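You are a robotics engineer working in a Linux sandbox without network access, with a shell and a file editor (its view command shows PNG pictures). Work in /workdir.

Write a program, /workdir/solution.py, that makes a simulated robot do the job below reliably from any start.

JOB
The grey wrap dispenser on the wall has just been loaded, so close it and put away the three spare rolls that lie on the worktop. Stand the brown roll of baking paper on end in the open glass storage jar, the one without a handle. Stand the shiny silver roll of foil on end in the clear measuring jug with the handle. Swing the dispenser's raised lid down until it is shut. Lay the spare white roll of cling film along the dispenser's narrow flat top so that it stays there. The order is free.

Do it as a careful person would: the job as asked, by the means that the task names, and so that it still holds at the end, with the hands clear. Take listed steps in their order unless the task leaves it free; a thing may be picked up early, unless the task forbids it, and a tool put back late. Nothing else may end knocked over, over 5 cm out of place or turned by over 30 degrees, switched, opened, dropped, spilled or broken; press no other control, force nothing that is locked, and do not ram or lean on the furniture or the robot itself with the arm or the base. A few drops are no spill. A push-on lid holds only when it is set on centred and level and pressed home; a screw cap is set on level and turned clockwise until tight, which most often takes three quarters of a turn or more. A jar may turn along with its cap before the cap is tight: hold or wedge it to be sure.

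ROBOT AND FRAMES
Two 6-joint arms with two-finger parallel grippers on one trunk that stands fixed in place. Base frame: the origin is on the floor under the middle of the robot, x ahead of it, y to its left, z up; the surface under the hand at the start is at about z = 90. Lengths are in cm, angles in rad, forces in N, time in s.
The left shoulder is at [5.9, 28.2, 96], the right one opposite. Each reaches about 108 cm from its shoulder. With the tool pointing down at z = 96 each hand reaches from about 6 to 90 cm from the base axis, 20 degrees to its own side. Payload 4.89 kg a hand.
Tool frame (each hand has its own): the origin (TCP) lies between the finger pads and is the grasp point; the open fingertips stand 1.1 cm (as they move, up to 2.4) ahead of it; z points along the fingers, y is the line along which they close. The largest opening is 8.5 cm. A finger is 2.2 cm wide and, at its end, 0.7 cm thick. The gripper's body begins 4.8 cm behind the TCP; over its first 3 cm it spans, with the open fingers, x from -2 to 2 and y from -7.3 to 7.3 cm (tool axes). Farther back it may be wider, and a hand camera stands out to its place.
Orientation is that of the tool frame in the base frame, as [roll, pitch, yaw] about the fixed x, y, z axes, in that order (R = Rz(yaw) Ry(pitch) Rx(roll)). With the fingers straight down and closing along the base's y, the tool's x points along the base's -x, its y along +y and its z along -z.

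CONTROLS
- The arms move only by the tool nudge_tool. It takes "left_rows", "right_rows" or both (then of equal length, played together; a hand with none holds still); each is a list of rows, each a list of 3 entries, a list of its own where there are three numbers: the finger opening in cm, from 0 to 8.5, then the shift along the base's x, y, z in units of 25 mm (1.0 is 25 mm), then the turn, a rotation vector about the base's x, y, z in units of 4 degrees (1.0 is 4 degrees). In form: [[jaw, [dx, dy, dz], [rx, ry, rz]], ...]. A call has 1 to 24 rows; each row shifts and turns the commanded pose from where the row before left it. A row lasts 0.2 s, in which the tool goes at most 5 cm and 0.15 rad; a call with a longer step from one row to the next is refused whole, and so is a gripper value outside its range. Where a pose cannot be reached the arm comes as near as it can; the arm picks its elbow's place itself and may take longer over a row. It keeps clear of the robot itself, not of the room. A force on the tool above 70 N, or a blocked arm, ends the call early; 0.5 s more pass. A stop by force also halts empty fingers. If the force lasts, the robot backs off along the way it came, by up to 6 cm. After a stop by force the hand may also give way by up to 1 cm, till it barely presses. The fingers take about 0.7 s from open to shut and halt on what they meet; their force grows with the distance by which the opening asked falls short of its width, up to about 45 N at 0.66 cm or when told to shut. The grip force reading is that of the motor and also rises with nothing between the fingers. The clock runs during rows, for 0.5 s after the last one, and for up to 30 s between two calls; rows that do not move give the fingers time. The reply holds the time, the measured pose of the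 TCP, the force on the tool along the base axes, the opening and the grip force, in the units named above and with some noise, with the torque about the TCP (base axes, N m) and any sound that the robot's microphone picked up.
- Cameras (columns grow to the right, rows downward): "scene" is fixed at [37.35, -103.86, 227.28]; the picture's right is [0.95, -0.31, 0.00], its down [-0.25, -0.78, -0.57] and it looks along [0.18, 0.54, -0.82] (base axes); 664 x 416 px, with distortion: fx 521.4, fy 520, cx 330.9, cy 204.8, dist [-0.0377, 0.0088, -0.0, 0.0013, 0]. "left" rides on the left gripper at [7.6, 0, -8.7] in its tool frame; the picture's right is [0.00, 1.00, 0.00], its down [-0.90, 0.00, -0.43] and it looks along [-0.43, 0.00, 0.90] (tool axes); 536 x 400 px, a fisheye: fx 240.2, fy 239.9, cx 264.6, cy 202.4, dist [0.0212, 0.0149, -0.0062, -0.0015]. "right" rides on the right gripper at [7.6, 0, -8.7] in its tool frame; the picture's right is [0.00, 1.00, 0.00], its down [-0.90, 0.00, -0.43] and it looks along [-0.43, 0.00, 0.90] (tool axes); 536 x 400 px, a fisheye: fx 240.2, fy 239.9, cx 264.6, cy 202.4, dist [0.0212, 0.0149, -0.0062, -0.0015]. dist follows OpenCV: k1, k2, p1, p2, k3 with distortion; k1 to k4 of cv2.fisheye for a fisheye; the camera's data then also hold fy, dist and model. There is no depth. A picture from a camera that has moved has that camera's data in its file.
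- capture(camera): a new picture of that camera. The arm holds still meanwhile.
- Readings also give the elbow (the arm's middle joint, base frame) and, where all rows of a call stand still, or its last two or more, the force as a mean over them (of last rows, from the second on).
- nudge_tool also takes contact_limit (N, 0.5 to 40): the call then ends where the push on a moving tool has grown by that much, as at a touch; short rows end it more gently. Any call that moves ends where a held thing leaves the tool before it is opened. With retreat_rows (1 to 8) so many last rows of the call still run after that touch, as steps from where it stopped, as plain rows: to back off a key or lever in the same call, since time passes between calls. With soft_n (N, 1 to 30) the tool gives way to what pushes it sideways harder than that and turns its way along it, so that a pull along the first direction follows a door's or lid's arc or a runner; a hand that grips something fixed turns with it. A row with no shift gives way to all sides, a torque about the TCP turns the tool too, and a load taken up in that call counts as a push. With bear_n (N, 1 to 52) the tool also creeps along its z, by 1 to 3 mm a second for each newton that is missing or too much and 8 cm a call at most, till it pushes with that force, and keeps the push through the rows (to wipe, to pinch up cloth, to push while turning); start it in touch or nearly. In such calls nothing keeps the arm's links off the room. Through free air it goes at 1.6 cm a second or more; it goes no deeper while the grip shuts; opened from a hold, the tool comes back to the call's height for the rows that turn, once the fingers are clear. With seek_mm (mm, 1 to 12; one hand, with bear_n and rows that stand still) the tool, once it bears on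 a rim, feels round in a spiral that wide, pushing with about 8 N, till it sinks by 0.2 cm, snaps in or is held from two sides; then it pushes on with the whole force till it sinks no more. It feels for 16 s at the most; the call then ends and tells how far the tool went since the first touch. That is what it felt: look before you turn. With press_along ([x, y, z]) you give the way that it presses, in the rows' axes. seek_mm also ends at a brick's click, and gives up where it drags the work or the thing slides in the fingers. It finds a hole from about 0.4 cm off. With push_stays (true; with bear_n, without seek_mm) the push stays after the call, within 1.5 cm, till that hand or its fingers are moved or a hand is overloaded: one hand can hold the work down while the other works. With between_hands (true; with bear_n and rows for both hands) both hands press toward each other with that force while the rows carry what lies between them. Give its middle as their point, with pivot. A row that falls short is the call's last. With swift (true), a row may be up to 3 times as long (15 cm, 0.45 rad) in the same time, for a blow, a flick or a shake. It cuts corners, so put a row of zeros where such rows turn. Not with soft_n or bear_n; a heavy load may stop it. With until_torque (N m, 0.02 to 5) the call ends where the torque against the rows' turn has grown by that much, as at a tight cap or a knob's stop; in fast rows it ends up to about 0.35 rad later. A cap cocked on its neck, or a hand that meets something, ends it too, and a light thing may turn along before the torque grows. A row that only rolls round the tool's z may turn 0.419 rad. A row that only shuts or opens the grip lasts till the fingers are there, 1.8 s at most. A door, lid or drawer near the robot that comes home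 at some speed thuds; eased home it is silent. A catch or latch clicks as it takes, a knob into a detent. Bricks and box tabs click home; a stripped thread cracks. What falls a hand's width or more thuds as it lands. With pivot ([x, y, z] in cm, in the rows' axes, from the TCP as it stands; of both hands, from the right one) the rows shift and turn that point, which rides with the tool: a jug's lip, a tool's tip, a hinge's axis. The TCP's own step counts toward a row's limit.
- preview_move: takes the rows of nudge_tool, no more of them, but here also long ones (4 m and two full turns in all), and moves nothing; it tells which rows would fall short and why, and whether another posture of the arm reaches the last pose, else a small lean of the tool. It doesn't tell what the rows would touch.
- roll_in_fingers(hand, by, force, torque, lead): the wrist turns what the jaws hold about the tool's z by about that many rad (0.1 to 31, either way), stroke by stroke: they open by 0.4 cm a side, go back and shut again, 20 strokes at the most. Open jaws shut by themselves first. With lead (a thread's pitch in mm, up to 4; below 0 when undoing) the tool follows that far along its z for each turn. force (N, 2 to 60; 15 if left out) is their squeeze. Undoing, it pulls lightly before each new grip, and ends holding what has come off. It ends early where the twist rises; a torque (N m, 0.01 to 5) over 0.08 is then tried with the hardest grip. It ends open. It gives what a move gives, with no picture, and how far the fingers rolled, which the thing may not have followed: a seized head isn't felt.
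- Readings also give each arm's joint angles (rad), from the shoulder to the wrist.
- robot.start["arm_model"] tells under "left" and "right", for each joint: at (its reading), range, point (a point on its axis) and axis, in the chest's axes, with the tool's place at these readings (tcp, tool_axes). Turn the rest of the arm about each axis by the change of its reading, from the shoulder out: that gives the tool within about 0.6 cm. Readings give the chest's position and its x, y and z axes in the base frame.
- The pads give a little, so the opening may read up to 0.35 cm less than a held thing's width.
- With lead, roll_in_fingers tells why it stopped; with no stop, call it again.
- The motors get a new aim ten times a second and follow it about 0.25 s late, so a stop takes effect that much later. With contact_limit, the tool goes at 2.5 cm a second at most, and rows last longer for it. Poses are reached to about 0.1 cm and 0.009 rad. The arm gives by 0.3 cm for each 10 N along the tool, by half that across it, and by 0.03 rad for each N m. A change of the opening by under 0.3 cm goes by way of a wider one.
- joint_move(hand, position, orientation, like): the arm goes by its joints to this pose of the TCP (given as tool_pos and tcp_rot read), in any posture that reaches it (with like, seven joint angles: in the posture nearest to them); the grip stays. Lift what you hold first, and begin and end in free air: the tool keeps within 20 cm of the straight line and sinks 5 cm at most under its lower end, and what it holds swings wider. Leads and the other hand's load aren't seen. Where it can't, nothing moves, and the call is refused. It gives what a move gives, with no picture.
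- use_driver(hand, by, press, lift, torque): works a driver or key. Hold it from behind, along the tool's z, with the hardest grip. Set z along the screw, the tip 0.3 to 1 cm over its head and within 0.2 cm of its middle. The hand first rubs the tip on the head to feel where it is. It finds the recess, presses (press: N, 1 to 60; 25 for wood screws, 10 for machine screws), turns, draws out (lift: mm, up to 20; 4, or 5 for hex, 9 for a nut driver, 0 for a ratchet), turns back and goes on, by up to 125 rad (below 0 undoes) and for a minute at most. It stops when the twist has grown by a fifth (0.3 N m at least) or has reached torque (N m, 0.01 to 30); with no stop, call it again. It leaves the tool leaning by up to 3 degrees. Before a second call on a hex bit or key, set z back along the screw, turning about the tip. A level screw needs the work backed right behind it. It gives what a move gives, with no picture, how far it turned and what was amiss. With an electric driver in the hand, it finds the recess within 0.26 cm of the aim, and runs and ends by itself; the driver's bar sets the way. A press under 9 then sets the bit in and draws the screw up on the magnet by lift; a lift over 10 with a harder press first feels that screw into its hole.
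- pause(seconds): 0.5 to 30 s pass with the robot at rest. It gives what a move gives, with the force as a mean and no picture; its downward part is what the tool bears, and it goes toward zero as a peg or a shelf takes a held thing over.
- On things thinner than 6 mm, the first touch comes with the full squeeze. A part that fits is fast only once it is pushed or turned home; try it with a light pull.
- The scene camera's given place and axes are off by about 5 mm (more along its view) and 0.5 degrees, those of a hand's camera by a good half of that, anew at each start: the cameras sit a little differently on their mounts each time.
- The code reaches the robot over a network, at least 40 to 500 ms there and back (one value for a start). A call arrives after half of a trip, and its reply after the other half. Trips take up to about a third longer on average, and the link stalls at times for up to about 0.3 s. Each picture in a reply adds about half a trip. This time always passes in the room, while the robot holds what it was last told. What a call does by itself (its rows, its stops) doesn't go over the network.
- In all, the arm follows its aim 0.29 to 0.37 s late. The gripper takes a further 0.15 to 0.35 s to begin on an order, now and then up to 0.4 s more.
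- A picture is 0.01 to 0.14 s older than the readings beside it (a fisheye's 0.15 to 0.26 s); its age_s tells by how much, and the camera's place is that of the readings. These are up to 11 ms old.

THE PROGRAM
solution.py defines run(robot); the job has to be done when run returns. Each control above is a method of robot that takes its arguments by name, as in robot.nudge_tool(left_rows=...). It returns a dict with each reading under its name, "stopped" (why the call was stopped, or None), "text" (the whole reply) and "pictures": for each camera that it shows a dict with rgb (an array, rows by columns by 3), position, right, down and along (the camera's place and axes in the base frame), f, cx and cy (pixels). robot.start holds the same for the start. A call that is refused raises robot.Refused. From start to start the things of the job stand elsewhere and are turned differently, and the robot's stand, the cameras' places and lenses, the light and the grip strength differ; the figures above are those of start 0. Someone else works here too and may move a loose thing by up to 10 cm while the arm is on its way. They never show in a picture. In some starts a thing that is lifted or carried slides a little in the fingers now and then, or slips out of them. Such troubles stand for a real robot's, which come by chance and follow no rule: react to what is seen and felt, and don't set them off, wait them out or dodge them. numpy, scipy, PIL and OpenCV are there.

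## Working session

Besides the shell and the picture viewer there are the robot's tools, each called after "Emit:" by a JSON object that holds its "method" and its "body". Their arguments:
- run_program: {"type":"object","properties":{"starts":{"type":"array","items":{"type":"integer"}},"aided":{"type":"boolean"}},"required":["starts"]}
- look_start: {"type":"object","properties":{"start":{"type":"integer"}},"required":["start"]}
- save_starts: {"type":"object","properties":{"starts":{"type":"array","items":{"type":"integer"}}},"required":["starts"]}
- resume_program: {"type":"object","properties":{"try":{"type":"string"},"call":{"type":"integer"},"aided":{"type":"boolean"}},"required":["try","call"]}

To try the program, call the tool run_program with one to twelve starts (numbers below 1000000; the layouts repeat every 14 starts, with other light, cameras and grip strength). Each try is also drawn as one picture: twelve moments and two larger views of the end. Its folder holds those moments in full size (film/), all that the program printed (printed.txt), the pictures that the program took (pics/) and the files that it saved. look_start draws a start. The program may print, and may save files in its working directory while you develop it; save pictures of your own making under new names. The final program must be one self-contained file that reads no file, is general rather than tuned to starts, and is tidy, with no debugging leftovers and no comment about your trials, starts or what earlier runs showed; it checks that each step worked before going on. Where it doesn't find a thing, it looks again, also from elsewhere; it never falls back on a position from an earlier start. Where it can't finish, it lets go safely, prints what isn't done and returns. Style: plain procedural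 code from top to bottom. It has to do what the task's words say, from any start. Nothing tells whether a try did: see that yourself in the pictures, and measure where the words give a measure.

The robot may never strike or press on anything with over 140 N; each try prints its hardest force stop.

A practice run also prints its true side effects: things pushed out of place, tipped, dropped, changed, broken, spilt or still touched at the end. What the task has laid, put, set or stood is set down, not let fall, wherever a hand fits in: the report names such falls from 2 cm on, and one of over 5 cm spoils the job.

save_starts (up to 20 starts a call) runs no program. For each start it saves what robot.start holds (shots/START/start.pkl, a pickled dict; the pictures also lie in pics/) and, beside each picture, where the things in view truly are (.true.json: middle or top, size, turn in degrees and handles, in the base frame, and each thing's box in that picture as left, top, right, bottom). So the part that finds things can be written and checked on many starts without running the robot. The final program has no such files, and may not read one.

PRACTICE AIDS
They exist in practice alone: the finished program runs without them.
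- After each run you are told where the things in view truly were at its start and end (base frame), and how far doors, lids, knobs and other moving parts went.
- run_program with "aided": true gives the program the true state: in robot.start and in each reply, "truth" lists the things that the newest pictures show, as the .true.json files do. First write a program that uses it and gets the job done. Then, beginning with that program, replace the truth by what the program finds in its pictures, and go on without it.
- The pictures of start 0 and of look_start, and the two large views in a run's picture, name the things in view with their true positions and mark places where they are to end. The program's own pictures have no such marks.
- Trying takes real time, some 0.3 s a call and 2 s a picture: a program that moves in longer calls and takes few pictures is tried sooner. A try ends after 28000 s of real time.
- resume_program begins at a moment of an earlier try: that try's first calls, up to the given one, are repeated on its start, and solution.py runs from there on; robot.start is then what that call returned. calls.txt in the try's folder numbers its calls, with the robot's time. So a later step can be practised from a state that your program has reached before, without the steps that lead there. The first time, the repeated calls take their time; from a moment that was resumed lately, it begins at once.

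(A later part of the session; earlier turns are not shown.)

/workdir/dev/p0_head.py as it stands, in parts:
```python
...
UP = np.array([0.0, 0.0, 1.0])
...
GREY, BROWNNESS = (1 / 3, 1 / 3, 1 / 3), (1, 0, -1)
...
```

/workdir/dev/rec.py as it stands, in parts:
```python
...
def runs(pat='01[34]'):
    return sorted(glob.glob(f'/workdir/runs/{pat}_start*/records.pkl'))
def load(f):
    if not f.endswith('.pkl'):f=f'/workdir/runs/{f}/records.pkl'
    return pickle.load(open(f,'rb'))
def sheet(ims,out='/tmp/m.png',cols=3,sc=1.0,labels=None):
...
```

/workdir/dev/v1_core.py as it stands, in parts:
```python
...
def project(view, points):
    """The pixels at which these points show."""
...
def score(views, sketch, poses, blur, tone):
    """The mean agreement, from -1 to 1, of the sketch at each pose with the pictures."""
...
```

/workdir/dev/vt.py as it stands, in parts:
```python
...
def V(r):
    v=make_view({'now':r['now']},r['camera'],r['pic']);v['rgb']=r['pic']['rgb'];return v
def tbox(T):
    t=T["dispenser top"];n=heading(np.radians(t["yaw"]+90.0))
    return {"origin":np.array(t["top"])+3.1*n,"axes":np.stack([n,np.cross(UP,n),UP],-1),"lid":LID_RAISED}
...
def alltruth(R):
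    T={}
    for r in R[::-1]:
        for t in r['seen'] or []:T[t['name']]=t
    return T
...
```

```bash
cd /workdir/dev && cat v1_core.py v2_find.py vt.py
```

```text
# ---------------------------------------------------------------- pictures

def project(view, points):
    """The pixels at which these points show."""
    x, y, z = np.moveaxis((points - view["position"]).astype(np.float32) @ view["axes"], -1, 0)
    k = view["dist"]
    if view["fisheye"]:
        radius = np.hypot(x, y) + 1e-6
        angle = np.minimum(np.arctan2(radius, z), 1.4)
        a2 = angle * angle
        scale = angle * (1 + a2 * (k[0] + a2 * (k[1] + a2 * (k[2] + a2 * k[3])))) / radius
        u, v = x * scale, y * scale
    else:
        z = np.maximum(z, np.hypot(x, y) / 1.6 + 1e-6)
        x, y = x / z, y / z
        r2 = x * x + y * y
        scale = 1 + r2 * (k[0] + r2 * (k[1] + r2 * k[4]))
        u = x * scale + 2 * k[2] * x * y + k[3] * (r2 + 2 * x * x)
        v = y * scale + k[2] * (r2 + 2 * y * y) + 2 * k[3] * x * y
    return np.stack([u, v], -1) * view["focus"] + view["centre"]


def finger_balls(opening):
    """Balls in the tool frame that cover the gripper as its own camera sees it."""
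    half = opening / 2
    finger = [[x, half + 0.45, z, 0.7] for x in (-0.6, 0.6) for z in np.arange(1.9 - 0.016 * opening ** 2, -2.5, -0.7)]
    links = np.linspace([0.3, half + 1.5, -2.9, 1.5], [0.3, 4.2, -7.5, 2.3], 6)
    knuckle = np.linspace([0.3, half + 0.5, -3.0, 1.5], [0.3, 1.4, -7.0, 1.7], 5)
    side = np.vstack([finger, links, knuckle])
    return np.vstack([side, side * [1, -1, 1, 1], [[0.5, 0, -7.2, 2.6]]])


def make_view(job, camera, picture):
    """A picture with its camera's geometry and a mask of where the robot does not block the sight."""
    view = {"camera": camera, "position": np.array(picture["position"]), "fisheye": picture["model"] == "fisheye",
            "axes": np.array([picture["right"], picture["down"], picture["along"]], np.float32).T,
            "focus": np.float32([picture["f"], picture["fy"]]), "centre": np.float32([picture["cx"], picture["cy"]]),
            "dist": np.float32(picture["dist"]), "colour": np.log(np.float32(picture["rgb"]) + 12), "edges": {}}
    rows, columns = np.indices(picture["rgb"].shape[:2])
    off_axis = np.hypot(columns - picture["cx"], rows - picture["cy"]) / picture["f"]
    clear = np.uint8(off_axis < (1.08 if view["fisheye"] else 9))
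    if camera in HANDS:
        place, axes = pose_of(job, camera)
        fingers = finger_balls(job["now"][camera + "_grip_width"])
        balls = zip(place + fingers[:, :3] @ axes.T, fingers[:, 3])
    else:
        arms = [arm_balls(hand, joints_of(job, hand)) for hand in HANDS]
        balls = [ball for centres, radii, _ in arms for ball in zip(centres[0], radii)]
    for centre, radius in balls:
        sight = unit(centre - view["position"])
        if sight @ view["axes"][:, 2] > 0.2:
            cv2.fillPoly(clear, [np.int32(np.round(project(view, circle(centre, sight, radius, 12))))], 0)
    view["clear"] = cv2.erode(clear, np.ones((5, 5), np.uint8), borderValue=0).astype(np.float32)
    return view


def circle(centre, normal, radius, count):
    """A closed polygon round `normal`."""
    first = unit(np.cross(normal, [0.31, 0.83, 0.47]))
    angles = np.linspace(0, 2 * np.pi, count + 1)[:, None]
    return centre + radius * (np.cos(angles) * first + np.sin(angles) * np.cross(normal, first))


def sample(image, pixels):
    """The image at these pixels (an array of rows of them); zero outside it."""
    return np.concatenate([cv2.remap(image, pixels[i:i + 30000], None, cv2.INTER_LINEAR)
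                           for i in range(0, len(pixels), 30000)])


def edge_field(view, blur, tone):
    """For each pixel the direction of the brightness slope, once and doubled; faint slopes fade out."""
    if (blur, tone) not in view["edges"]:
        mix, faint = tone
        smooth = cv2.GaussianBlur(view["colour"] @ np.float32(mix), (0, 0), blur)
        down, right = np.gradient(smooth * blur)
        size = right ** 2 + down ** 2 + faint ** 2
        doubled = np.dstack([right ** 2 - down ** 2, 2 * right * down]) * (view["clear"] / size)[..., None]
        single = np.dstack([right, down]) * (view["clear"] / np.sqrt(size))[..., None]
        view["edges"][blur, tone] = np.dstack([single, cv2.GaussianBlur(doubled, (0, 0), blur)])
    return view["edges"][blur, tone]


def match(view, strokes, blur, tone):
    """How well a sketch lies on the picture's edges: the evidence and the length in sight, in pixels.

    A stroke is (lines, step, edge): one polyline for each pose that is tried, the weight of a step
    from dark to bright toward sight x direction, and the weight of an edge of any kind."""
    field = edge_field(view, blur, tone)
    evidence, in_sight = 0.0, 0.0
    for lines, step, edge in strokes:
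        pixels = project(view, lines)
        middles = (pixels[:, 1:] + pixels[:, :-1]) / 2
        u, v = np.moveaxis(np.diff(pixels, axis=1), -1, 0)
        length = np.hypot(u, v) + 1e-6
        right, down, straight, slanted = np.moveaxis(sample(field, middles), -1, 0)
        aligned = (straight * (v * v - u * u) - 2 * slanted * u * v) / length
        evidence += (step * (down * u - right * v) + edge * aligned).sum(1)
        in_sight += ((np.abs(step) + np.maximum(edge, 0)) * length * sample(view["clear"], middles)).sum(1)
    return evidence, in_sight


def score(views, sketch, poses, blur, tone):
    """The mean agreement, from -1 to 1, of the sketch at each pose with the pictures."""
    scores = []
    for batch in np.array_split(poses, len(poses) // 4000 + 1):
        evidence, in_sight = np.sum([match(view, sketch(view, batch), blur, tone) for view in views], 0)
        scores.append(evidence / (in_sight + 120 * len(views) ** 0.5))
    return np.concatenate(scores)


def refine(views, sketch, pose, spread, tone, blurs=(2.0, 1.4, 1.0, 1.0, 1.0)):
    """The best pose within about `spread` of this one, and its score."""
    random = np.random.default_rng(2)
    for round_number, blur in enumerate(blurs):
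        steps = random.uniform(-1, 1, (40 * len(pose), len(pose))) * spread * 0.55 ** round_number
        poses = np.vstack([pose, pose + steps])
        scores = score(views, sketch, poses, blur, tone)
        pose = poses[np.argmax(scores)]
    return pose, scores.max()


def peaks(poses, scores, apart, count):
    """The best poses that differ from each other by more than `apart` in some entry."""
    found = []
    while len(found) < count and len(poses):
        found.append(poses[np.argmax(scores)])
        others = (np.abs(poses - found[-1]) > apart).any(1)
        poses, scores = poses[others], scores[others]
    return found


def grid(*ranges):
    return np.stack(np.meshgrid(*ranges, indexing="ij"), -1).reshape(-1, len(ranges))


def on_worktop(xy, height=0.0):
    return np.concatenate([xy[..., :2], np.full_like(xy[..., :1], WORKTOP + height)], -1)


def tube_sides(view, lines, radius, step, edge):
    """The strokes of the two sides of a round bar along these straight lines; `step` if it is dark."""
    across = unit(np.cross(lines - view["position"], lines[:, -1:] - lines[:, :1]))
    return [(lines + way * radius * across, way * step, edge) for way in (1, -1)]


# ---------------------------------------------------------------- finding the vessels

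def vessel_sketch(name):
    """Foot, rim and sides of a glass vessel, which is a little darker than the worktop; poses are x, y."""
    foot, rim, height = (VESSELS[name][key] for key in ("foot", "rim", "height"))
    angles = np.linspace(-np.pi, np.pi, 25)
    up = np.linspace(0, 1, 7)[:, None]

    def sketch(view, poses):
        feet = on_worktop(poses)[:, None]
        eye = view["position"] - feet
        facing = np.arctan2(eye[..., 1], eye[..., 0])
        radius_at_eye = foot + (rim - foot) * eye[..., 2] / height
        side = np.arccos(np.clip(radius_at_eye / np.linalg.norm(eye[..., :2], axis=-1), -1, 1))
        near = np.abs(angles[1:] + angles[:-1]) / 2 < side
        ring = heading(facing + angles)
        strokes = [(feet + foot * ring, 0.6 * near, 0.5), (feet + height * UP + rim * ring, 0.4 * ~near, 0.7)]
        for way in (1, -1):
            line = feet + up * height * UP + (foot + up * (rim - foot)) * heading(facing + way * side)
            strokes.append((line, way * 0.5 * (side > 0), 0.6 * (side > 0)))
        if name == "jug":
            width = 1.4 * np.linalg.norm(eye, axis=-1, keepdims=True) / view["focus"][0] + 0.1
            strokes += [(feet + (JUG_RING + way * width) * ring, way * 1.0, 0.0) for way in (1, -1)]
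        return strokes
    return sketch


def vessel_candidates(views, name, places, count):
    """The best fits of the vessel at these places, best first, as (score, foot)."""
    sketch = vessel_sketch(name)
    starts = peaks(places, score(views, sketch, places, 1.6, GLASS_TONE), 3.0, count)
    fits = [refine(views, sketch, start, 1.2, GLASS_TONE) for start in starts]
    return sorted(((quality, on_worktop(xy)) for xy, quality in fits), key=lambda fit: -fit[0])


def handle_sketch(foot):
    """The jug's handle, a flat strap, and the spout opposite; poses are the handle's direction."""
    def sketch(view, poses):
        out, side = heading(poses), heading(poses + np.pi / 2)
        spout = np.array([[5.95], [6.35], [7.2], [6.35], [5.95]]) * heading(poses + np.pi + np.linspace(-0.56, 0.56, 5))
        strokes = [(foot + VESSELS["jug"]["height"] * UP + spout, 0.35, 0.4)]
        for line in (foot + 13.6 * UP + np.linspace(6.2, HANDLE_OUT - 0.8, 4)[:, None] * out,
                     foot + HANDLE_OUT * out + np.linspace(12.8, 2.8, 7)[:, None] * UP):
            across = unit(np.cross(line - view["position"], line[:, -1:] - line[:, :1]))
            half_width = 0.55 + 0.65 * np.abs((across * side).sum(-1, keepdims=True))
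            strokes += tube_sides(view, line, half_width, 0.7, 0.6)
        return strokes
    return sketch


# ---------------------------------------------------------------- finding the rolls

def roll_sketch(placing, detailed=True):
    """Sides and ends of a roll; `placing` turns poses into the roll's centres and axes."""
    def sketch(view, poses):
        centres, axes = (part[:, None] for part in placing(poses))
        half = np.linspace(-1, 1, 17 if detailed else 8)[:, None] * ROLL_LENGTH / 2
        strokes = tube_sides(view, centres + half * axes, ROLL_RADIUS, -0.65, 0.35)
        for way in (1, -1) if detailed else ():
            end = centres + way * ROLL_LENGTH / 2 * axes
            across = unit(np.cross(end - view["position"], axes))
            facing = np.sign(((view["position"] - end) * axes).sum(-1, keepdims=True) * way)
            angles = np.linspace(0.3, np.pi - 0.3, 6)[:, None]
            arc = np.cos(angles) * across + np.sin(angles) * facing * np.cross(axes, across)
            strokes.append((end + ROLL_RADIUS * arc, 0.0, 2.0))
            strokes += tube_sides(view, end + way * np.linspace(0.7, 4, 4)[:, None] * axes, ROLL_RADIUS, 0.0, -0.5)
        return strokes
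    return sketch


def lying_near(centre, yaw):
    """Rolls on the worktop; poses are the shifts along and across a guess and the turn from it."""
    def placing(poses):
        shifted = centre + poses[..., :1] * heading(yaw) + poses[..., 1:2] * heading(yaw + np.pi / 2)
        return on_worktop(shifted, ROLL_RADIUS), heading(yaw + poses[..., 2])
    return placing


def roll_candidates(views, poses, tone, count):
    """The best fits of a lying roll among these poses (x, y, direction), as dicts, best first."""
    rough = roll_sketch(lambda poses: (on_worktop(poses, ROLL_RADIUS), heading(poses[:, 2])), detailed=False)
    scores = score(views, rough, poses, 2.0, tone)
    best = np.argsort(-scores)[:4000]
    fits = []
    for start in peaks(poses[best], scores[best], [7, 7, 0.3], count):
        placing = lying_near(on_worktop(start), start[2])
        sketch = roll_sketch(placing)
        near = grid(np.arange(-9, 9.1, 0.6), np.linspace(-1.2, 1.2, 7), np.linspace(-0.06, 0.06, 5))
        pose = near[np.argmax(score(views, sketch, near, 1.6, tone))]
        pose, quality = refine(views, sketch, pose, np.array([0.8, 0.5, 0.03]), tone, (1.2, 1.0, 1.0))
        fits.append(dict(zip(("centre", "axis"), placing(pose)), quality=quality))
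    rolls = []
    for fit in sorted(fits, key=lambda fit: -fit["quality"]):
        if all(np.linalg.norm(roll_balls(roll)[:, :3] - fit["centre"], axis=1).min() > 3 for roll in rolls):
            rolls.append(fit)
    return rolls


def roll_poses(job, middle, reach):
    """Poses (x, y, direction) of a roll that cover the worktop within `reach` of a point."""
    along, aside, yaw = grid(np.arange(-reach, reach, 4.0), np.arange(-reach, reach, 0.9), np.arange(36) * np.pi / 36).T
    places = middle + along[:, None] * heading(yaw) + aside[:, None] * heading(yaw + np.pi / 2)
    inward = places @ job["edge"]["inward"] - job["edge"]["distance"]
    return np.c_[places[:, :2], yaw][(inward > 0) & (inward < WORKTOP_DEPTH - 4) & (np.hypot(along, aside) < reach)]


def roll_profile(view, roll):
    lines = roll["centre"] + np.linspace(-13, 13, 27)[:, None] * roll["axis"]
    across = unit(np.cross(lines - view["position"], roll["axis"]))
    pixels = project(view, lines + np.linspace(-2.6, 2.6, 53)[:, None, None] * ROLL_RADIUS * across).astype(np.float32)
    return sample(view["colour"], pixels), sample(view["clear"], pixels)
import sys,time,warnings;warnings.filterwarnings('ignore')
sys.path.insert(0,'/workdir/dev')
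from rec import *
for _f in ['p0_head.py','dbg.py','p1_motion.py','v1_core.py']+[f for f in ['v2_find.py'] if glob.glob('/workdir/dev/'+f)]:
    exec(compile(open('/workdir/dev/'+_f).read(),_f,'exec'))
def V(r):
    v=make_view({'now':r['now']},r['camera'],r['pic']);v['rgb']=r['pic']['rgb'];return v
def tbox(T):
    t=T["dispenser top"];n=heading(np.radians(t["yaw"]+90.0))
    return {"origin":np.array(t["top"])+3.1*n,"axes":np.stack([n,np.cross(UP,n),UP],-1),"lid":LID_RAISED}
def tves(T,name):
    t=T[NAMES[name]];p=np.array(t['centre'][:2]+[90.]);y=np.radians(t['yaw']*1.)
    return (p-1.42*heading(y) if name=='jug' else p),y
def alltruth(R):
    T={}
    for r in R[::-1]:
        for t in r['seen'] or []:T[t['name']]=t
    return T
def draw(v,strokes,im=None,sc=2,col=(255,0,0)):
    if im is None:im=cv2.resize(v['rgb'],None,fx=sc,fy=sc,interpolation=cv2.INTER_CUBIC)
    for lines,s,e in strokes:
        px=(project(v,lines[:1])[0]+0.5)*sc-0.5;s=np.broadcast_to(s,(len(lines),len(px)-1))[0];e=np.broadcast_to(e,(len(lines),len(px)-1))[0]
        for a,b,si,ei in zip(px,px[1:],s,e):
            if si or ei:cv2.line(im,tuple(np.int32((0.65*a+0.35*b)*8)),tuple(np.int32((0.35*a+0.65*b)*8)),col if si else (0,0,255),1,cv2.LINE_AA,3)
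    return im
def crop(v,im,p,size,sc=2):
    return cv2.getRectSubPix(im,(size,size),tuple(map(float,project(v,np.array(p))*sc)))
def tjob(T):
    b=tbox(T);return {'dispenser':b,'edge':{'inward':b['axes'][:,0],'distance':b['origin']@b['axes'][:,0]-72.8}}
def troll(T,n):
    t=T[NAMES[n]];return {'centre':np.array(t['centre']),'axis':tbox(T)['axes'][:,0]}
```

```bash
cd /workdir/dev && cat rec.py fake.py mont.py sub.py; cat /tmp/t.py | head -80; ls ../runs ../shots | head -100
```

```text
import pickle,glob,numpy as np,cv2
from PIL import Image
def runs(pat='01[34]'):
    return sorted(glob.glob(f'/workdir/runs/{pat}_start*/records.pkl'))
def load(f):
    if not f.endswith('.pkl'):f=f'/workdir/runs/{f}/records.pkl'
    return pickle.load(open(f,'rb'))
def sheet(ims,out='/tmp/m.png',cols=3,sc=1.0,labels=None):
    ims=[np.ascontiguousarray(i if i.ndim==3 else np.dstack([i]*3)) for i in ims]
    ims=[cv2.resize(np.clip(i,0,255).astype(np.uint8),None,fx=sc,fy=sc,interpolation=cv2.INTER_AREA if sc<1 else cv2.INTER_CUBIC) for i in ims]
    h=max(i.shape[0] for i in ims);w=max(i.shape[1] for i in ims)
    M=np.zeros((h*((len(ims)+cols-1)//cols),w*cols,3),np.uint8)
    for k,i in enumerate(ims):
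        if labels:cv2.putText(i,str(labels[k]),(3,14),0,0.45,(255,255,0))
        M[k//cols*h:k//cols*h+i.shape[0],k%cols*w:k%cols*w+i.shape[1]]=i
    Image.fromarray(M).save(out)
"""Kinematic stand-in for the robot, for checking plans offline with truth."""
import pickle,sys,json,glob,time
src=''.join(open('/workdir/dev/'+f).read() for f in ['p0_head.py','dbg.py','p1_motion.py','p2_truth.py','p3_look.py','p4_skills.py'])
exec(src)
class Fake:
    class Refused(Exception):pass
    def __init__(s,n):
        s.start=pickle.load(open(f'/workdir/shots/{n}/start.pkl','rb'));T={}
        for f in glob.glob(f'/workdir/shots/{n}/pics/*.true.json'):
            for t in json.load(open(f))['things']:T[t['name']]=t
        s.start['truth']=list(T.values());s.r=dict(s.start);s.r.pop('truth')
    def nudge_tool(s,**k):
        r=dict(s.r)
        for h in HANDS:
            if h+'_rows' not in k:continue
            p,R=pose_of({'now':r},h)
            for j,d,w in k[h+'_rows']:
                assert np.linalg.norm(d)*2.5<=5 and np.linalg.norm(w)*np.radians(4)<=0.15,(d,w)
                p=p+np.array(d)*2.5;R=turn(np.array(w)*np.radians(4))@R;r['t']+=0.2
                q=inverse(h,p,R)[0]
                if not np.isnan(q).any(): r[h+'_joint angles']=list(np.insert(q,2,0))
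                else: print('   (edge of reach)',h,p.round(1))
            r[h+'_tool_pos']=list(p);r[h+'_tcp_rot']=list(Rotation.from_matrix(R).as_euler('xyz'));r[h+'_grip_width']=max(j,3.45);r[h+'_finger_force']=max(0,3.5-j)*55
        r['t']=round(r['t']+0.5,1);s.r=r;return r
    def capture(s,camera):return {'pictures':{camera:{}}}
dump=lambda:None
import warnings;warnings.filterwarnings('ignore')
for n in sys.argv[1:]:
    print('=========',n);TRUTH.clear();t=time.time();run(Fake(int(n)));print('cpu',round(time.time()-t,1))
import sys,glob
from PIL import Image,ImageDraw
def mont(files,out,cols=3,sc=1.0):
    ims=[Image.open(f).convert('RGB') for f in files]
    w=int(max(i.width for i in ims)*sc);h=int(max(i.height for i in ims)*sc)
    M=Image.new('RGB',(w*cols,h*((len(ims)+cols-1)//cols)))
    for k,(i,f) in enumerate(zip(ims,files)):
        i=i.resize((int(i.width*sc),int(i.height*sc)),Image.LANCZOS);ImageDraw.Draw(i).text((2,2),f.split('/')[-1],fill=(255,255,0))
        M.paste(i,((k%cols)*w,(k//cols)*h))
    M.save(out)
if __name__=='__main__':
    mont(sys.argv[4:],sys.argv[1],int(sys.argv[2]),float(sys.argv[3]))
def sub(f,a,b,n=1):
    f='/workdir/dev/'+f;s=open(f).read();assert s.count(a)==n,(f,a,s.count(a));open(f,'w').write(s.replace(a,b))
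exec(open('/workdir/dev/vt.py').read())
F=[]
def feats(v,r):
    c,m=roll_profile(v,r);ok=m[10:43].min(0)>0.9
    if ok.sum()<12:return None
    c=c[:,ok];g=c.mean(2);out=np.median(c[[0,1,2,50,51,52]].reshape(-1,3),0);ins=c[19:34];rel=np.median(ins,axis=(0,1))-out
    return [rel.mean(),rel[2]-rel[0],np.median(g[19:34].std(0)),np.median(np.abs(np.diff(g[19:34:2],2,axis=0)).mean(0)),np.percentile(g[19:34],20)-out.mean(),np.median(g[19:34].std(1)),np.mean(np.abs(np.diff(g[19:34:2],2,axis=0)))]
for f in runs():
    R=load(f);T=alltruth(R);job=tjob(T);box=job['dispenser'];views=[V(R[i]) for i in (3,4,5,6)]
    t=time.time();s=f.split('/')[-2]
    poses=roll_poses(job,box['origin']-40*box['axes'][:,0],75);P={}
    def show(c,k):
        s=''
        for r in c[:k]:
            n=[n for n in ('paper','foil','film') if np.linalg.norm(troll(T,n)['centre']-r['centre'])<4]
            if n:
                tr=troll(T,n[0]);d=r['centre']-tr['centre'];P[n[0]]=r
                s+=f" | {r['quality']:.2f} {n[0]} {d@tr['axis']:.1f} {np.cross(tr['axis'],d)[2]:.1f} {abs(np.degrees(np.cross(tr['axis'],r['axis'])[2])):.0f}"
            else:s+=f" | {r['quality']:.2f} {((r['centre']-box['origin'])@box['axes'])[:2].round()}"
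        return s
    print(s,show(roll_candidates(views,poses,BROWN_TONE,6),2),'  ###',show(roll_candidates(views,poses,PALE_TONE,20),4),round(time.time()-t,1))
    for n in ('foil','film'):
        for v in views:
            x=feats(v,P[n]) if n in P else None
            if x:F.append((f,n,0,x))
    pk=[r for r in R if r['by'].startswith('pick') and not r['held']];s='      close:'
    for r,n in zip(pk,('film','foil','paper')):
        v=V(r);s+='  #'+show(roll_candidates([v],roll_poses(job,troll(T,n)['centre'],14),BROWN_TONE if n=='paper' else PALE_TONE,6),2)
        if n!='paper':F.append((f,n,1,feats(v,P[n])))
    print(s)
pickle.dump(F,open('/tmp/F.pkl','wb'))
np.set_printoptions(precision=3,suppress=True,linewidth=200)
for close in (0,1):
  for n in ('foil','film'):
    X=np.array([x for f,m,c,x in F if m==n and c==close]);print(close,n,len(X));print(np.percentile(X,[0,10,50,90,100],axis=0))
../runs:
002_start11
004_start0
005_start0
006_start0
007_start0
008_start0
008_start10
008_start3
008_start7
009_start0
010_start0
011_start0
012_start0
012_start14
013_start1
013_start2
013_start4
013_start6
013_start7
013_start8
014_start10
014_start12
014_start13
014_start14
014_start8
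014_start9

../shots:
0
1
10
11
12
13
14
15
16
17
18
2
20
21
22
23
24
25
26
27
3
31
39
4
45
53
6
7
8
9
```

View /workdir/start0/pics/000_scene.png

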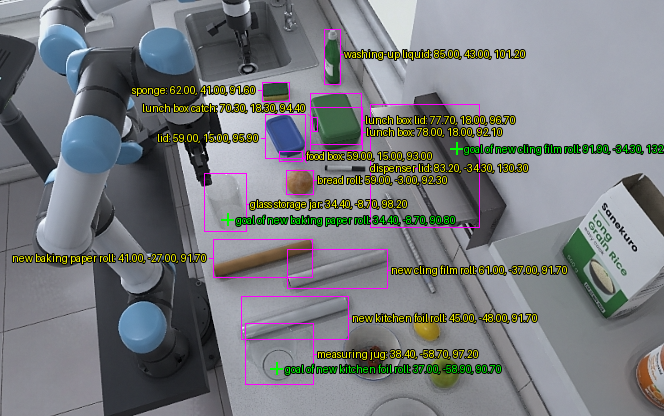

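```bash
cd /workdir/dev && cat > /tmp/a.py <<'E'
exec(open('/workdir/dev/vt.py').read())
R=load('013_start2')
idx=[0,1,2,8,9,10]
sheet([R[i]['pic']['rgb'] for i in idx],cols=3,labels=idx)
E
python3 /tmp/a.py
```

```text
(no output)
```

View /tmp/m.png

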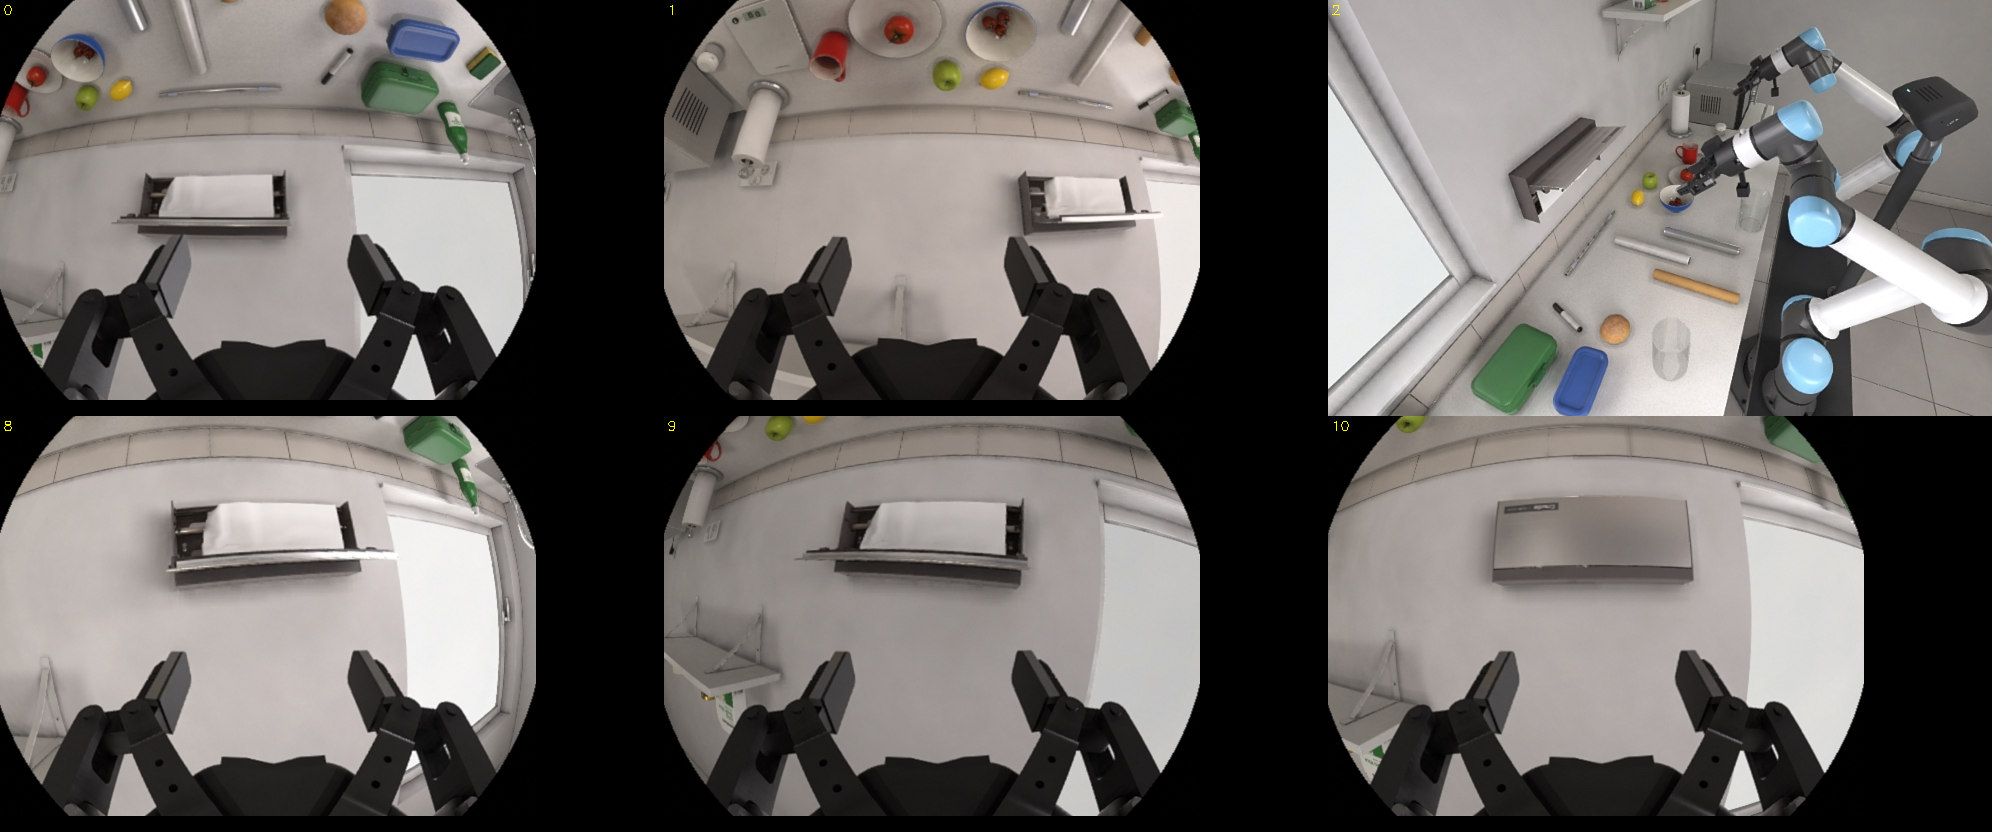

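```bash
cd /workdir/dev && cat > /tmp/a.py <<'E'
exec(open('/workdir/dev/vt.py').read())
import json
for n in [0,1,2,3,4,6,7,8,9,10,11,12,13,14,15,17]:
    T={}
    for f in glob.glob(f'/workdir/shots/{n}/pics/*.true.json'):
        for t in json.load(open(f))['things']:T[t['name']]=t
    print(n,[(k,{a:b for a,b in v.items() if a not in('name','box')}) for k,v in T.items() if 'disp' in k])
ims=[]
for s in ['013_start1','013_start4','013_start7','014_start10']:
    R=load(s);T=alltruth(R);b=tbox(T)
    for i in (0,2,8):
        v=V(R[i]);im=cv2.resize(v['rgb'],None,fx=2,fy=2,interpolation=cv2.INTER_CUBIC)
        ims.append(cv2.getRectSubPix(im,(560,330),tuple(map(float,project(v,b['origin']-8*UP-6*b['axes'][:,0])*2))))
sheet(ims,cols=3)
E
python3 /tmp/a.py
```

```text
0 [('dispenser lid', {'centre': [83.2, -34.3, 130.3], 'handles': [[76.5, -34.3, 131.8]], 'moves': 'turns', 'axis': [0.0, 1.0, 0.0], 'pivot': [89.4, -34.3, 128.7], 'now': 101.7, 'shut_open': [0.0, 102.0]}), ('dispenser top', {'top': [91.9, -34.3, 132.0], 'size': [36.0, 5.6], 'yaw': -90.0})]
1 [('dispenser lid', {'centre': [88.2, -29.3, 130.3], 'handles': [[81.5, -29.3, 131.8]], 'moves': 'turns', 'axis': [0.0, 1.0, 0.0], 'pivot': [94.4, -29.3, 128.7], 'now': 101.7, 'shut_open': [0.0, 102.0]}), ('dispenser top', {'top': [96.9, -29.3, 132.0], 'size': [36.0, 5.6], 'yaw': -90.0})]
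2 [('dispenser lid', {'centre': [83.2, 15.8, 130.3], 'handles': [[76.5, 15.8, 131.8]], 'moves': 'turns', 'axis': [0.0, 1.0, 0.0], 'pivot': [89.4, 15.8, 128.7], 'now': 101.7, 'shut_open': [0.0, 102.0]}), ('dispenser top', {'top': [91.9, 15.8, 132.0], 'size': [36.0, 5.6], 'yaw': -90.0})]
3 [('dispenser lid', {'centre': [88.2, 50.7, 130.3], 'handles': [[81.5, 50.7, 131.8]], 'moves': 'turns', 'axis': [0.0, 1.0, 0.0], 'pivot': [94.5, 50.7, 128.7], 'now': 101.7, 'shut_open': [0.0, 102.0]}), ('dispenser top', {'top': [96.9, 50.7, 132.0], 'size': [36.0, 5.6], 'yaw': -90.0})]
4 [('dispenser lid', {'centre': [83.2, 35.8, 130.3], 'handles': [[76.5, 35.8, 131.8]], 'moves': 'turns', 'axis': [0.0, 1.0, 0.0], 'pivot': [89.5, 35.8, 128.7], 'now': 101.7, 'shut_open': [0.0, 102.0]}), ('dispenser top', {'top': [91.9, 35.8, 132.0], 'size': [36.0, 5.6], 'yaw': -90.0})]
6 [('dispenser lid', {'centre': [83.2, 20.8, 130.3], 'handles': [[76.5, 20.8, 131.8]], 'moves': 'turns', 'axis': [0.0, 1.0, 0.0], 'pivot': [89.5, 20.8, 128.7], 'now': 101.7, 'shut_open': [0.0, 102.0]}), ('dispenser top', {'top': [91.9, 20.8, 132.0], 'size': [36.0, 5.6], 'yaw': -90.0})]
7 [('dispenser lid', {'centre': [93.2, -4.3, 130.3], 'handles': [[86.5, -4.3, 131.8]], 'moves': 'turns', 'axis': [0.0, 1.0, 0.0], 'pivot': [99.4, -4.3, 128.7], 'now': 101.7, 'shut_open': [0.0, 102.0]}), ('dispenser top', {'top': [101.9, -4.3, 132.0], 'size': [36.0, 5.6], 'yaw': -90.0})]
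8 [('dispenser lid', {'centre': [83.2, 35.8, 130.3], 'handles': [[76.5, 35.8, 131.8]], 'moves': 'turns', 'axis': [0.0, 1.0, 0.0], 'pivot': [89.5, 35.8, 128.7], 'now': 101.7, 'shut_open': [0.0, 102.0]}), ('dispenser top', {'top': [91.9, 35.8, 132.0], 'size': [36.0, 5.6], 'yaw': -90.0})]
9 [('dispenser lid', {'centre': [88.2, 40.8, 130.3], 'handles': [[81.5, 40.8, 131.8]], 'moves': 'turns', 'axis': [0.0, 1.0, 0.0], 'pivot': [94.5, 40.8, 128.7], 'now': 101.7, 'shut_open': [0.0, 102.0]}), ('dispenser top', {'top': [96.9, 40.8, 132.0], 'size': [36.0, 5.6], 'yaw': -90.0})]
10 [('dispenser lid', {'centre': [76.0, 84.1, 130.3], 'handles': [[71.3, 79.4, 131.8]], 'moves': 'turns', 'axis': [-0.71, 0.71, 0.0], 'pivot': [80.4, 88.5, 128.7], 'now': 101.7, 'shut_open': [0.0, 102.0]}), ('dispenser top', {'top': [82.1, 90.3, 132.0], 'size': [36.0, 5.6], 'yaw': -45.0})]
11 [('dispenser lid', {'centre': [83.2, 15.8, 130.3], 'handles': [[76.5, 15.8, 131.8]], 'moves': 'turns', 'axis': [0.0, 1.0, 0.0], 'pivot': [89.5, 15.8, 128.7], 'now': 101.7, 'shut_open': [0.0, 102.0]}), ('dispenser top', {'top': [91.9, 15.8, 132.0], 'size': [36.0, 5.6], 'yaw': -90.0})]
12 [('dispenser lid', {'centre': [88.2, 40.8, 130.3], 'handles': [[81.5, 40.8, 131.8]], 'moves': 'turns', 'axis': [0.0, 1.0, 0.0], 'pivot': [94.5, 40.8, 128.7], 'now': 101.7, 'shut_open': [0.0, 102.0]}), ('dispenser top', {'top': [96.9, 40.8, 132.0], 'size': [36.0, 5.6], 'yaw': -90.0})]
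13 [('dispenser lid', {'centre': [93.2, -34.3, 130.3], 'handles': [[86.5, -34.3, 131.8]], 'moves': 'turns', 'axis': [0.0, 1.0, 0.0], 'pivot': [99.4, -34.3, 128.7], 'now': 101.7, 'shut_open': [0.0, 102.0]}), ('dispenser top', {'top': [101.9, -34.3, 132.0], 'size': [36.0, 5.6], 'yaw': -90.0})]
14 [('dispenser lid', {'centre': [83.2, -34.3, 130.3], 'handles': [[76.5, -34.3, 131.8]], 'moves': 'turns', 'axis': [0.0, 1.0, 0.0], 'pivot': [89.4, -34.3, 128.7], 'now': 101.7, 'shut_open': [0.0, 102.0]}), ('dispenser top', {'top': [91.9, -34.3, 132.0], 'size': [36.0, 5.6], 'yaw': -90.0})]
15 [('dispenser lid', {'centre': [88.2, -29.3, 130.3], 'handles': [[81.5, -29.3, 131.8]], 'moves': 'turns', 'axis': [0.0, 1.0, 0.0], 'pivot': [94.4, -29.3, 128.7], 'now': 101.7, 'shut_open': [0.0, 102.0]}), ('dispenser top', {'top': [96.9, -29.3, 132.0], 'size': [36.0, 5.6], 'yaw': -90.0})]
17 [('dispenser lid', {'centre': [88.2, 50.7, 130.3], 'handles': [[81.5, 50.7, 131.8]], 'moves': 'turns', 'axis': [0.0, 1.0, 0.0], 'pivot': [94.5, 50.7, 128.7], 'now': 101.7, 'shut_open': [0.0, 102.0]}), ('dispenser top', {'top': [96.9, 50.7, 132.0], 'size': [36.0, 5.6], 'yaw': -90.0})]
```

View /tmp/m.png

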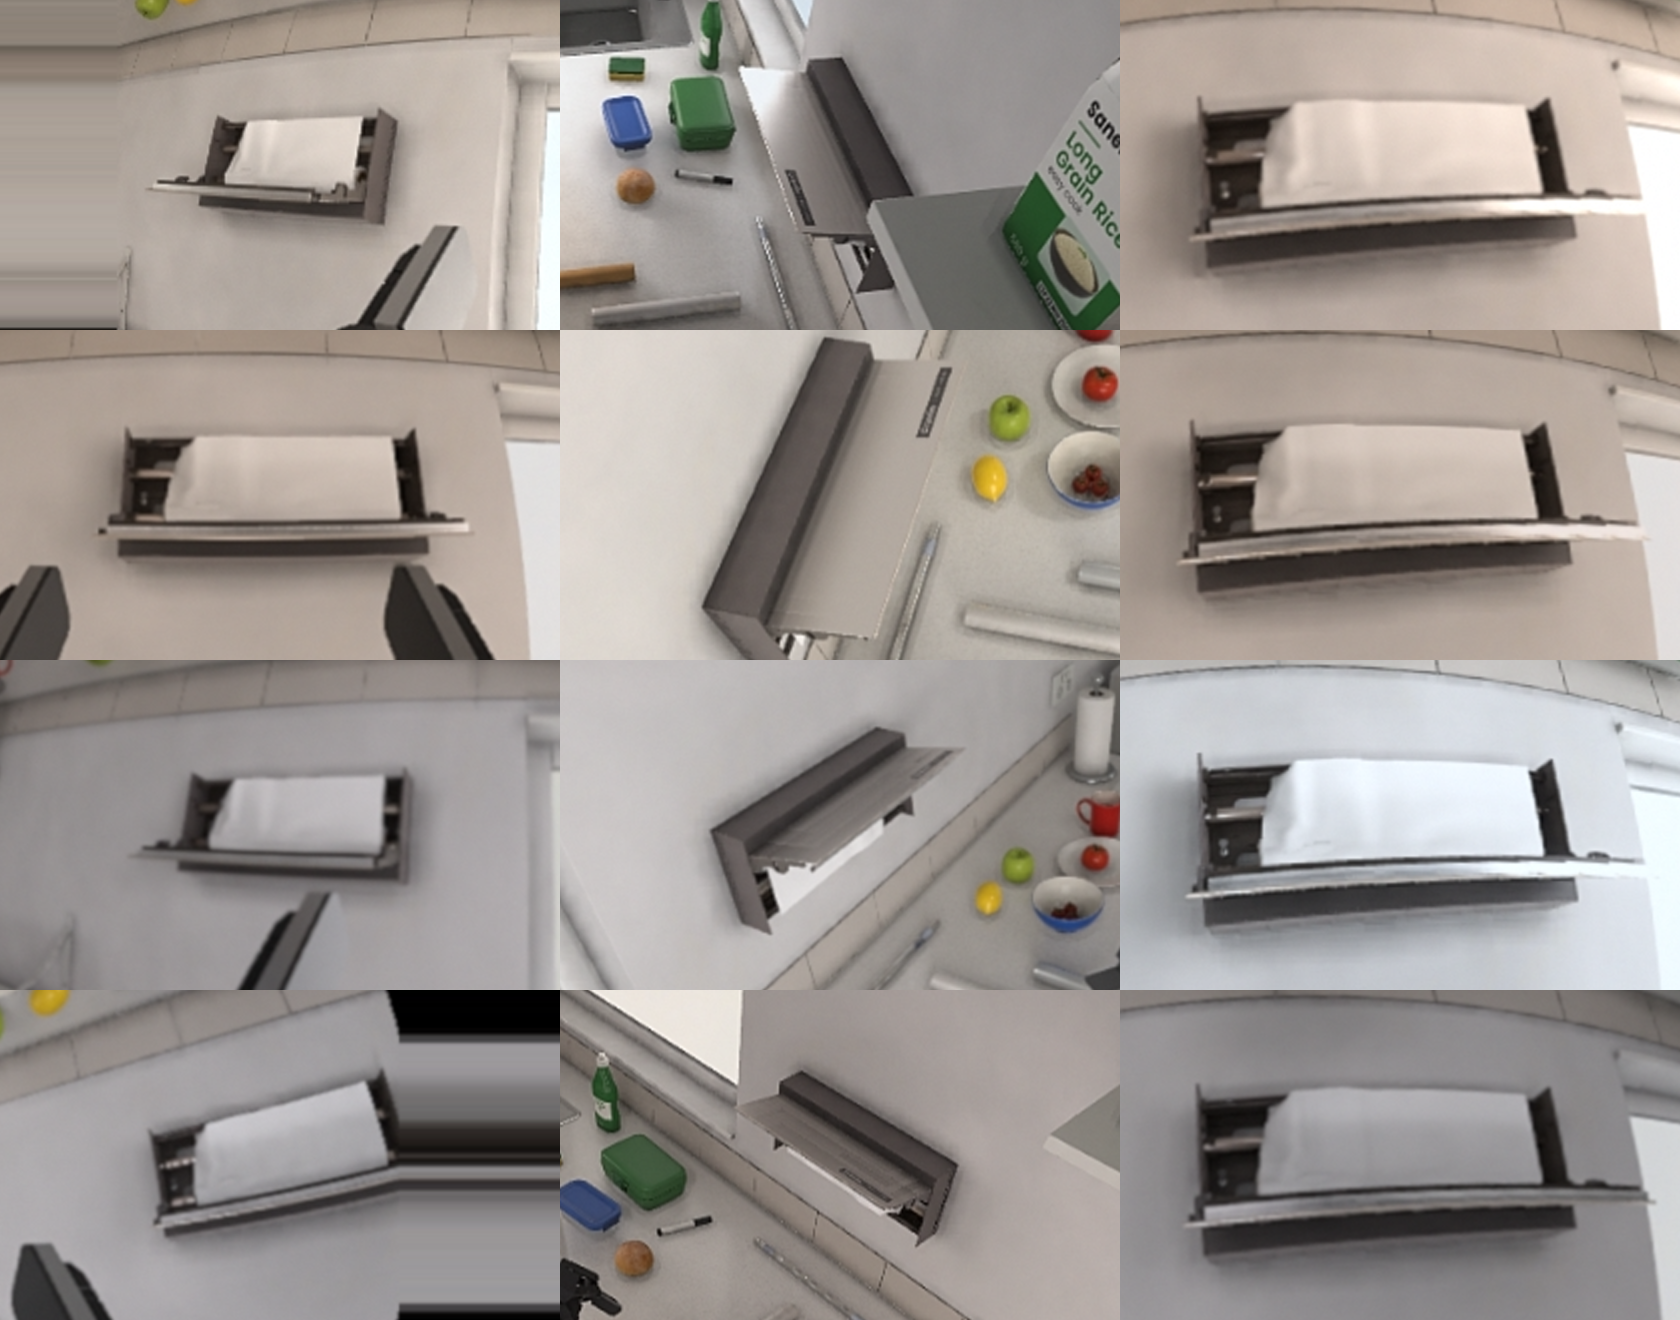

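```bash
cd /workdir/dev && cat > /tmp/a.py <<'E'
exec(open('/workdir/dev/vt.py').read())
A=[];B=[]
outs=np.arange(-2,80,0.25);hs=np.arange(0,20,0.25)
for f in runs():
    R=load(f);T=alltruth(R);b=tbox(T);views=[V(R[i]) for i in (0,1,2)]
    def sk(fn,step,edge):
        def sketch(view,poses):
            t=np.linspace(-70,70,29)
            return [(b['origin']*[1,1,0]+fn(poses[:,None,0]+0*t,t+0*poses[:,None,0])@b['axes'].T,step,edge)]
        return sketch
    f1=lambda o,t:np.stack([-o,t,0*o+90],-1);f2=lambda h,t:np.stack([0*h-0.8,t,h+90],-1)
    A.append([score(views,sk(f1,*w),outs[:,None],1.2,(GREY,0.01)) for w in((1,0),(0,1))])
    B.append([score(views,sk(f2,*w),hs[:,None],1.2,(GREY,0.01)) for w in((1,0),(0,1))])
import matplotlib;matplotlib.use('Agg');import matplotlib.pyplot as P
fig,ax=P.subplots(2,2,figsize=(14,7))
for k in (0,1):
    ax[k,0].plot(outs,np.array(A)[:,k].T);ax[k,1].plot(hs,np.array(B)[:,k].T)
P.tight_layout();P.savefig('/tmp/m.png',dpi=80)
E
python3 /tmp/a.py
```

```text
Traceback (most recent call last):
  File "/tmp/a.py", line 14, in <module>
    import matplotlib;matplotlib.use('Agg');import matplotlib.pyplot as P
    ^^^^^^^^^^^^^^^^^
ModuleNotFoundError: No module named 'matplotlib'
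```

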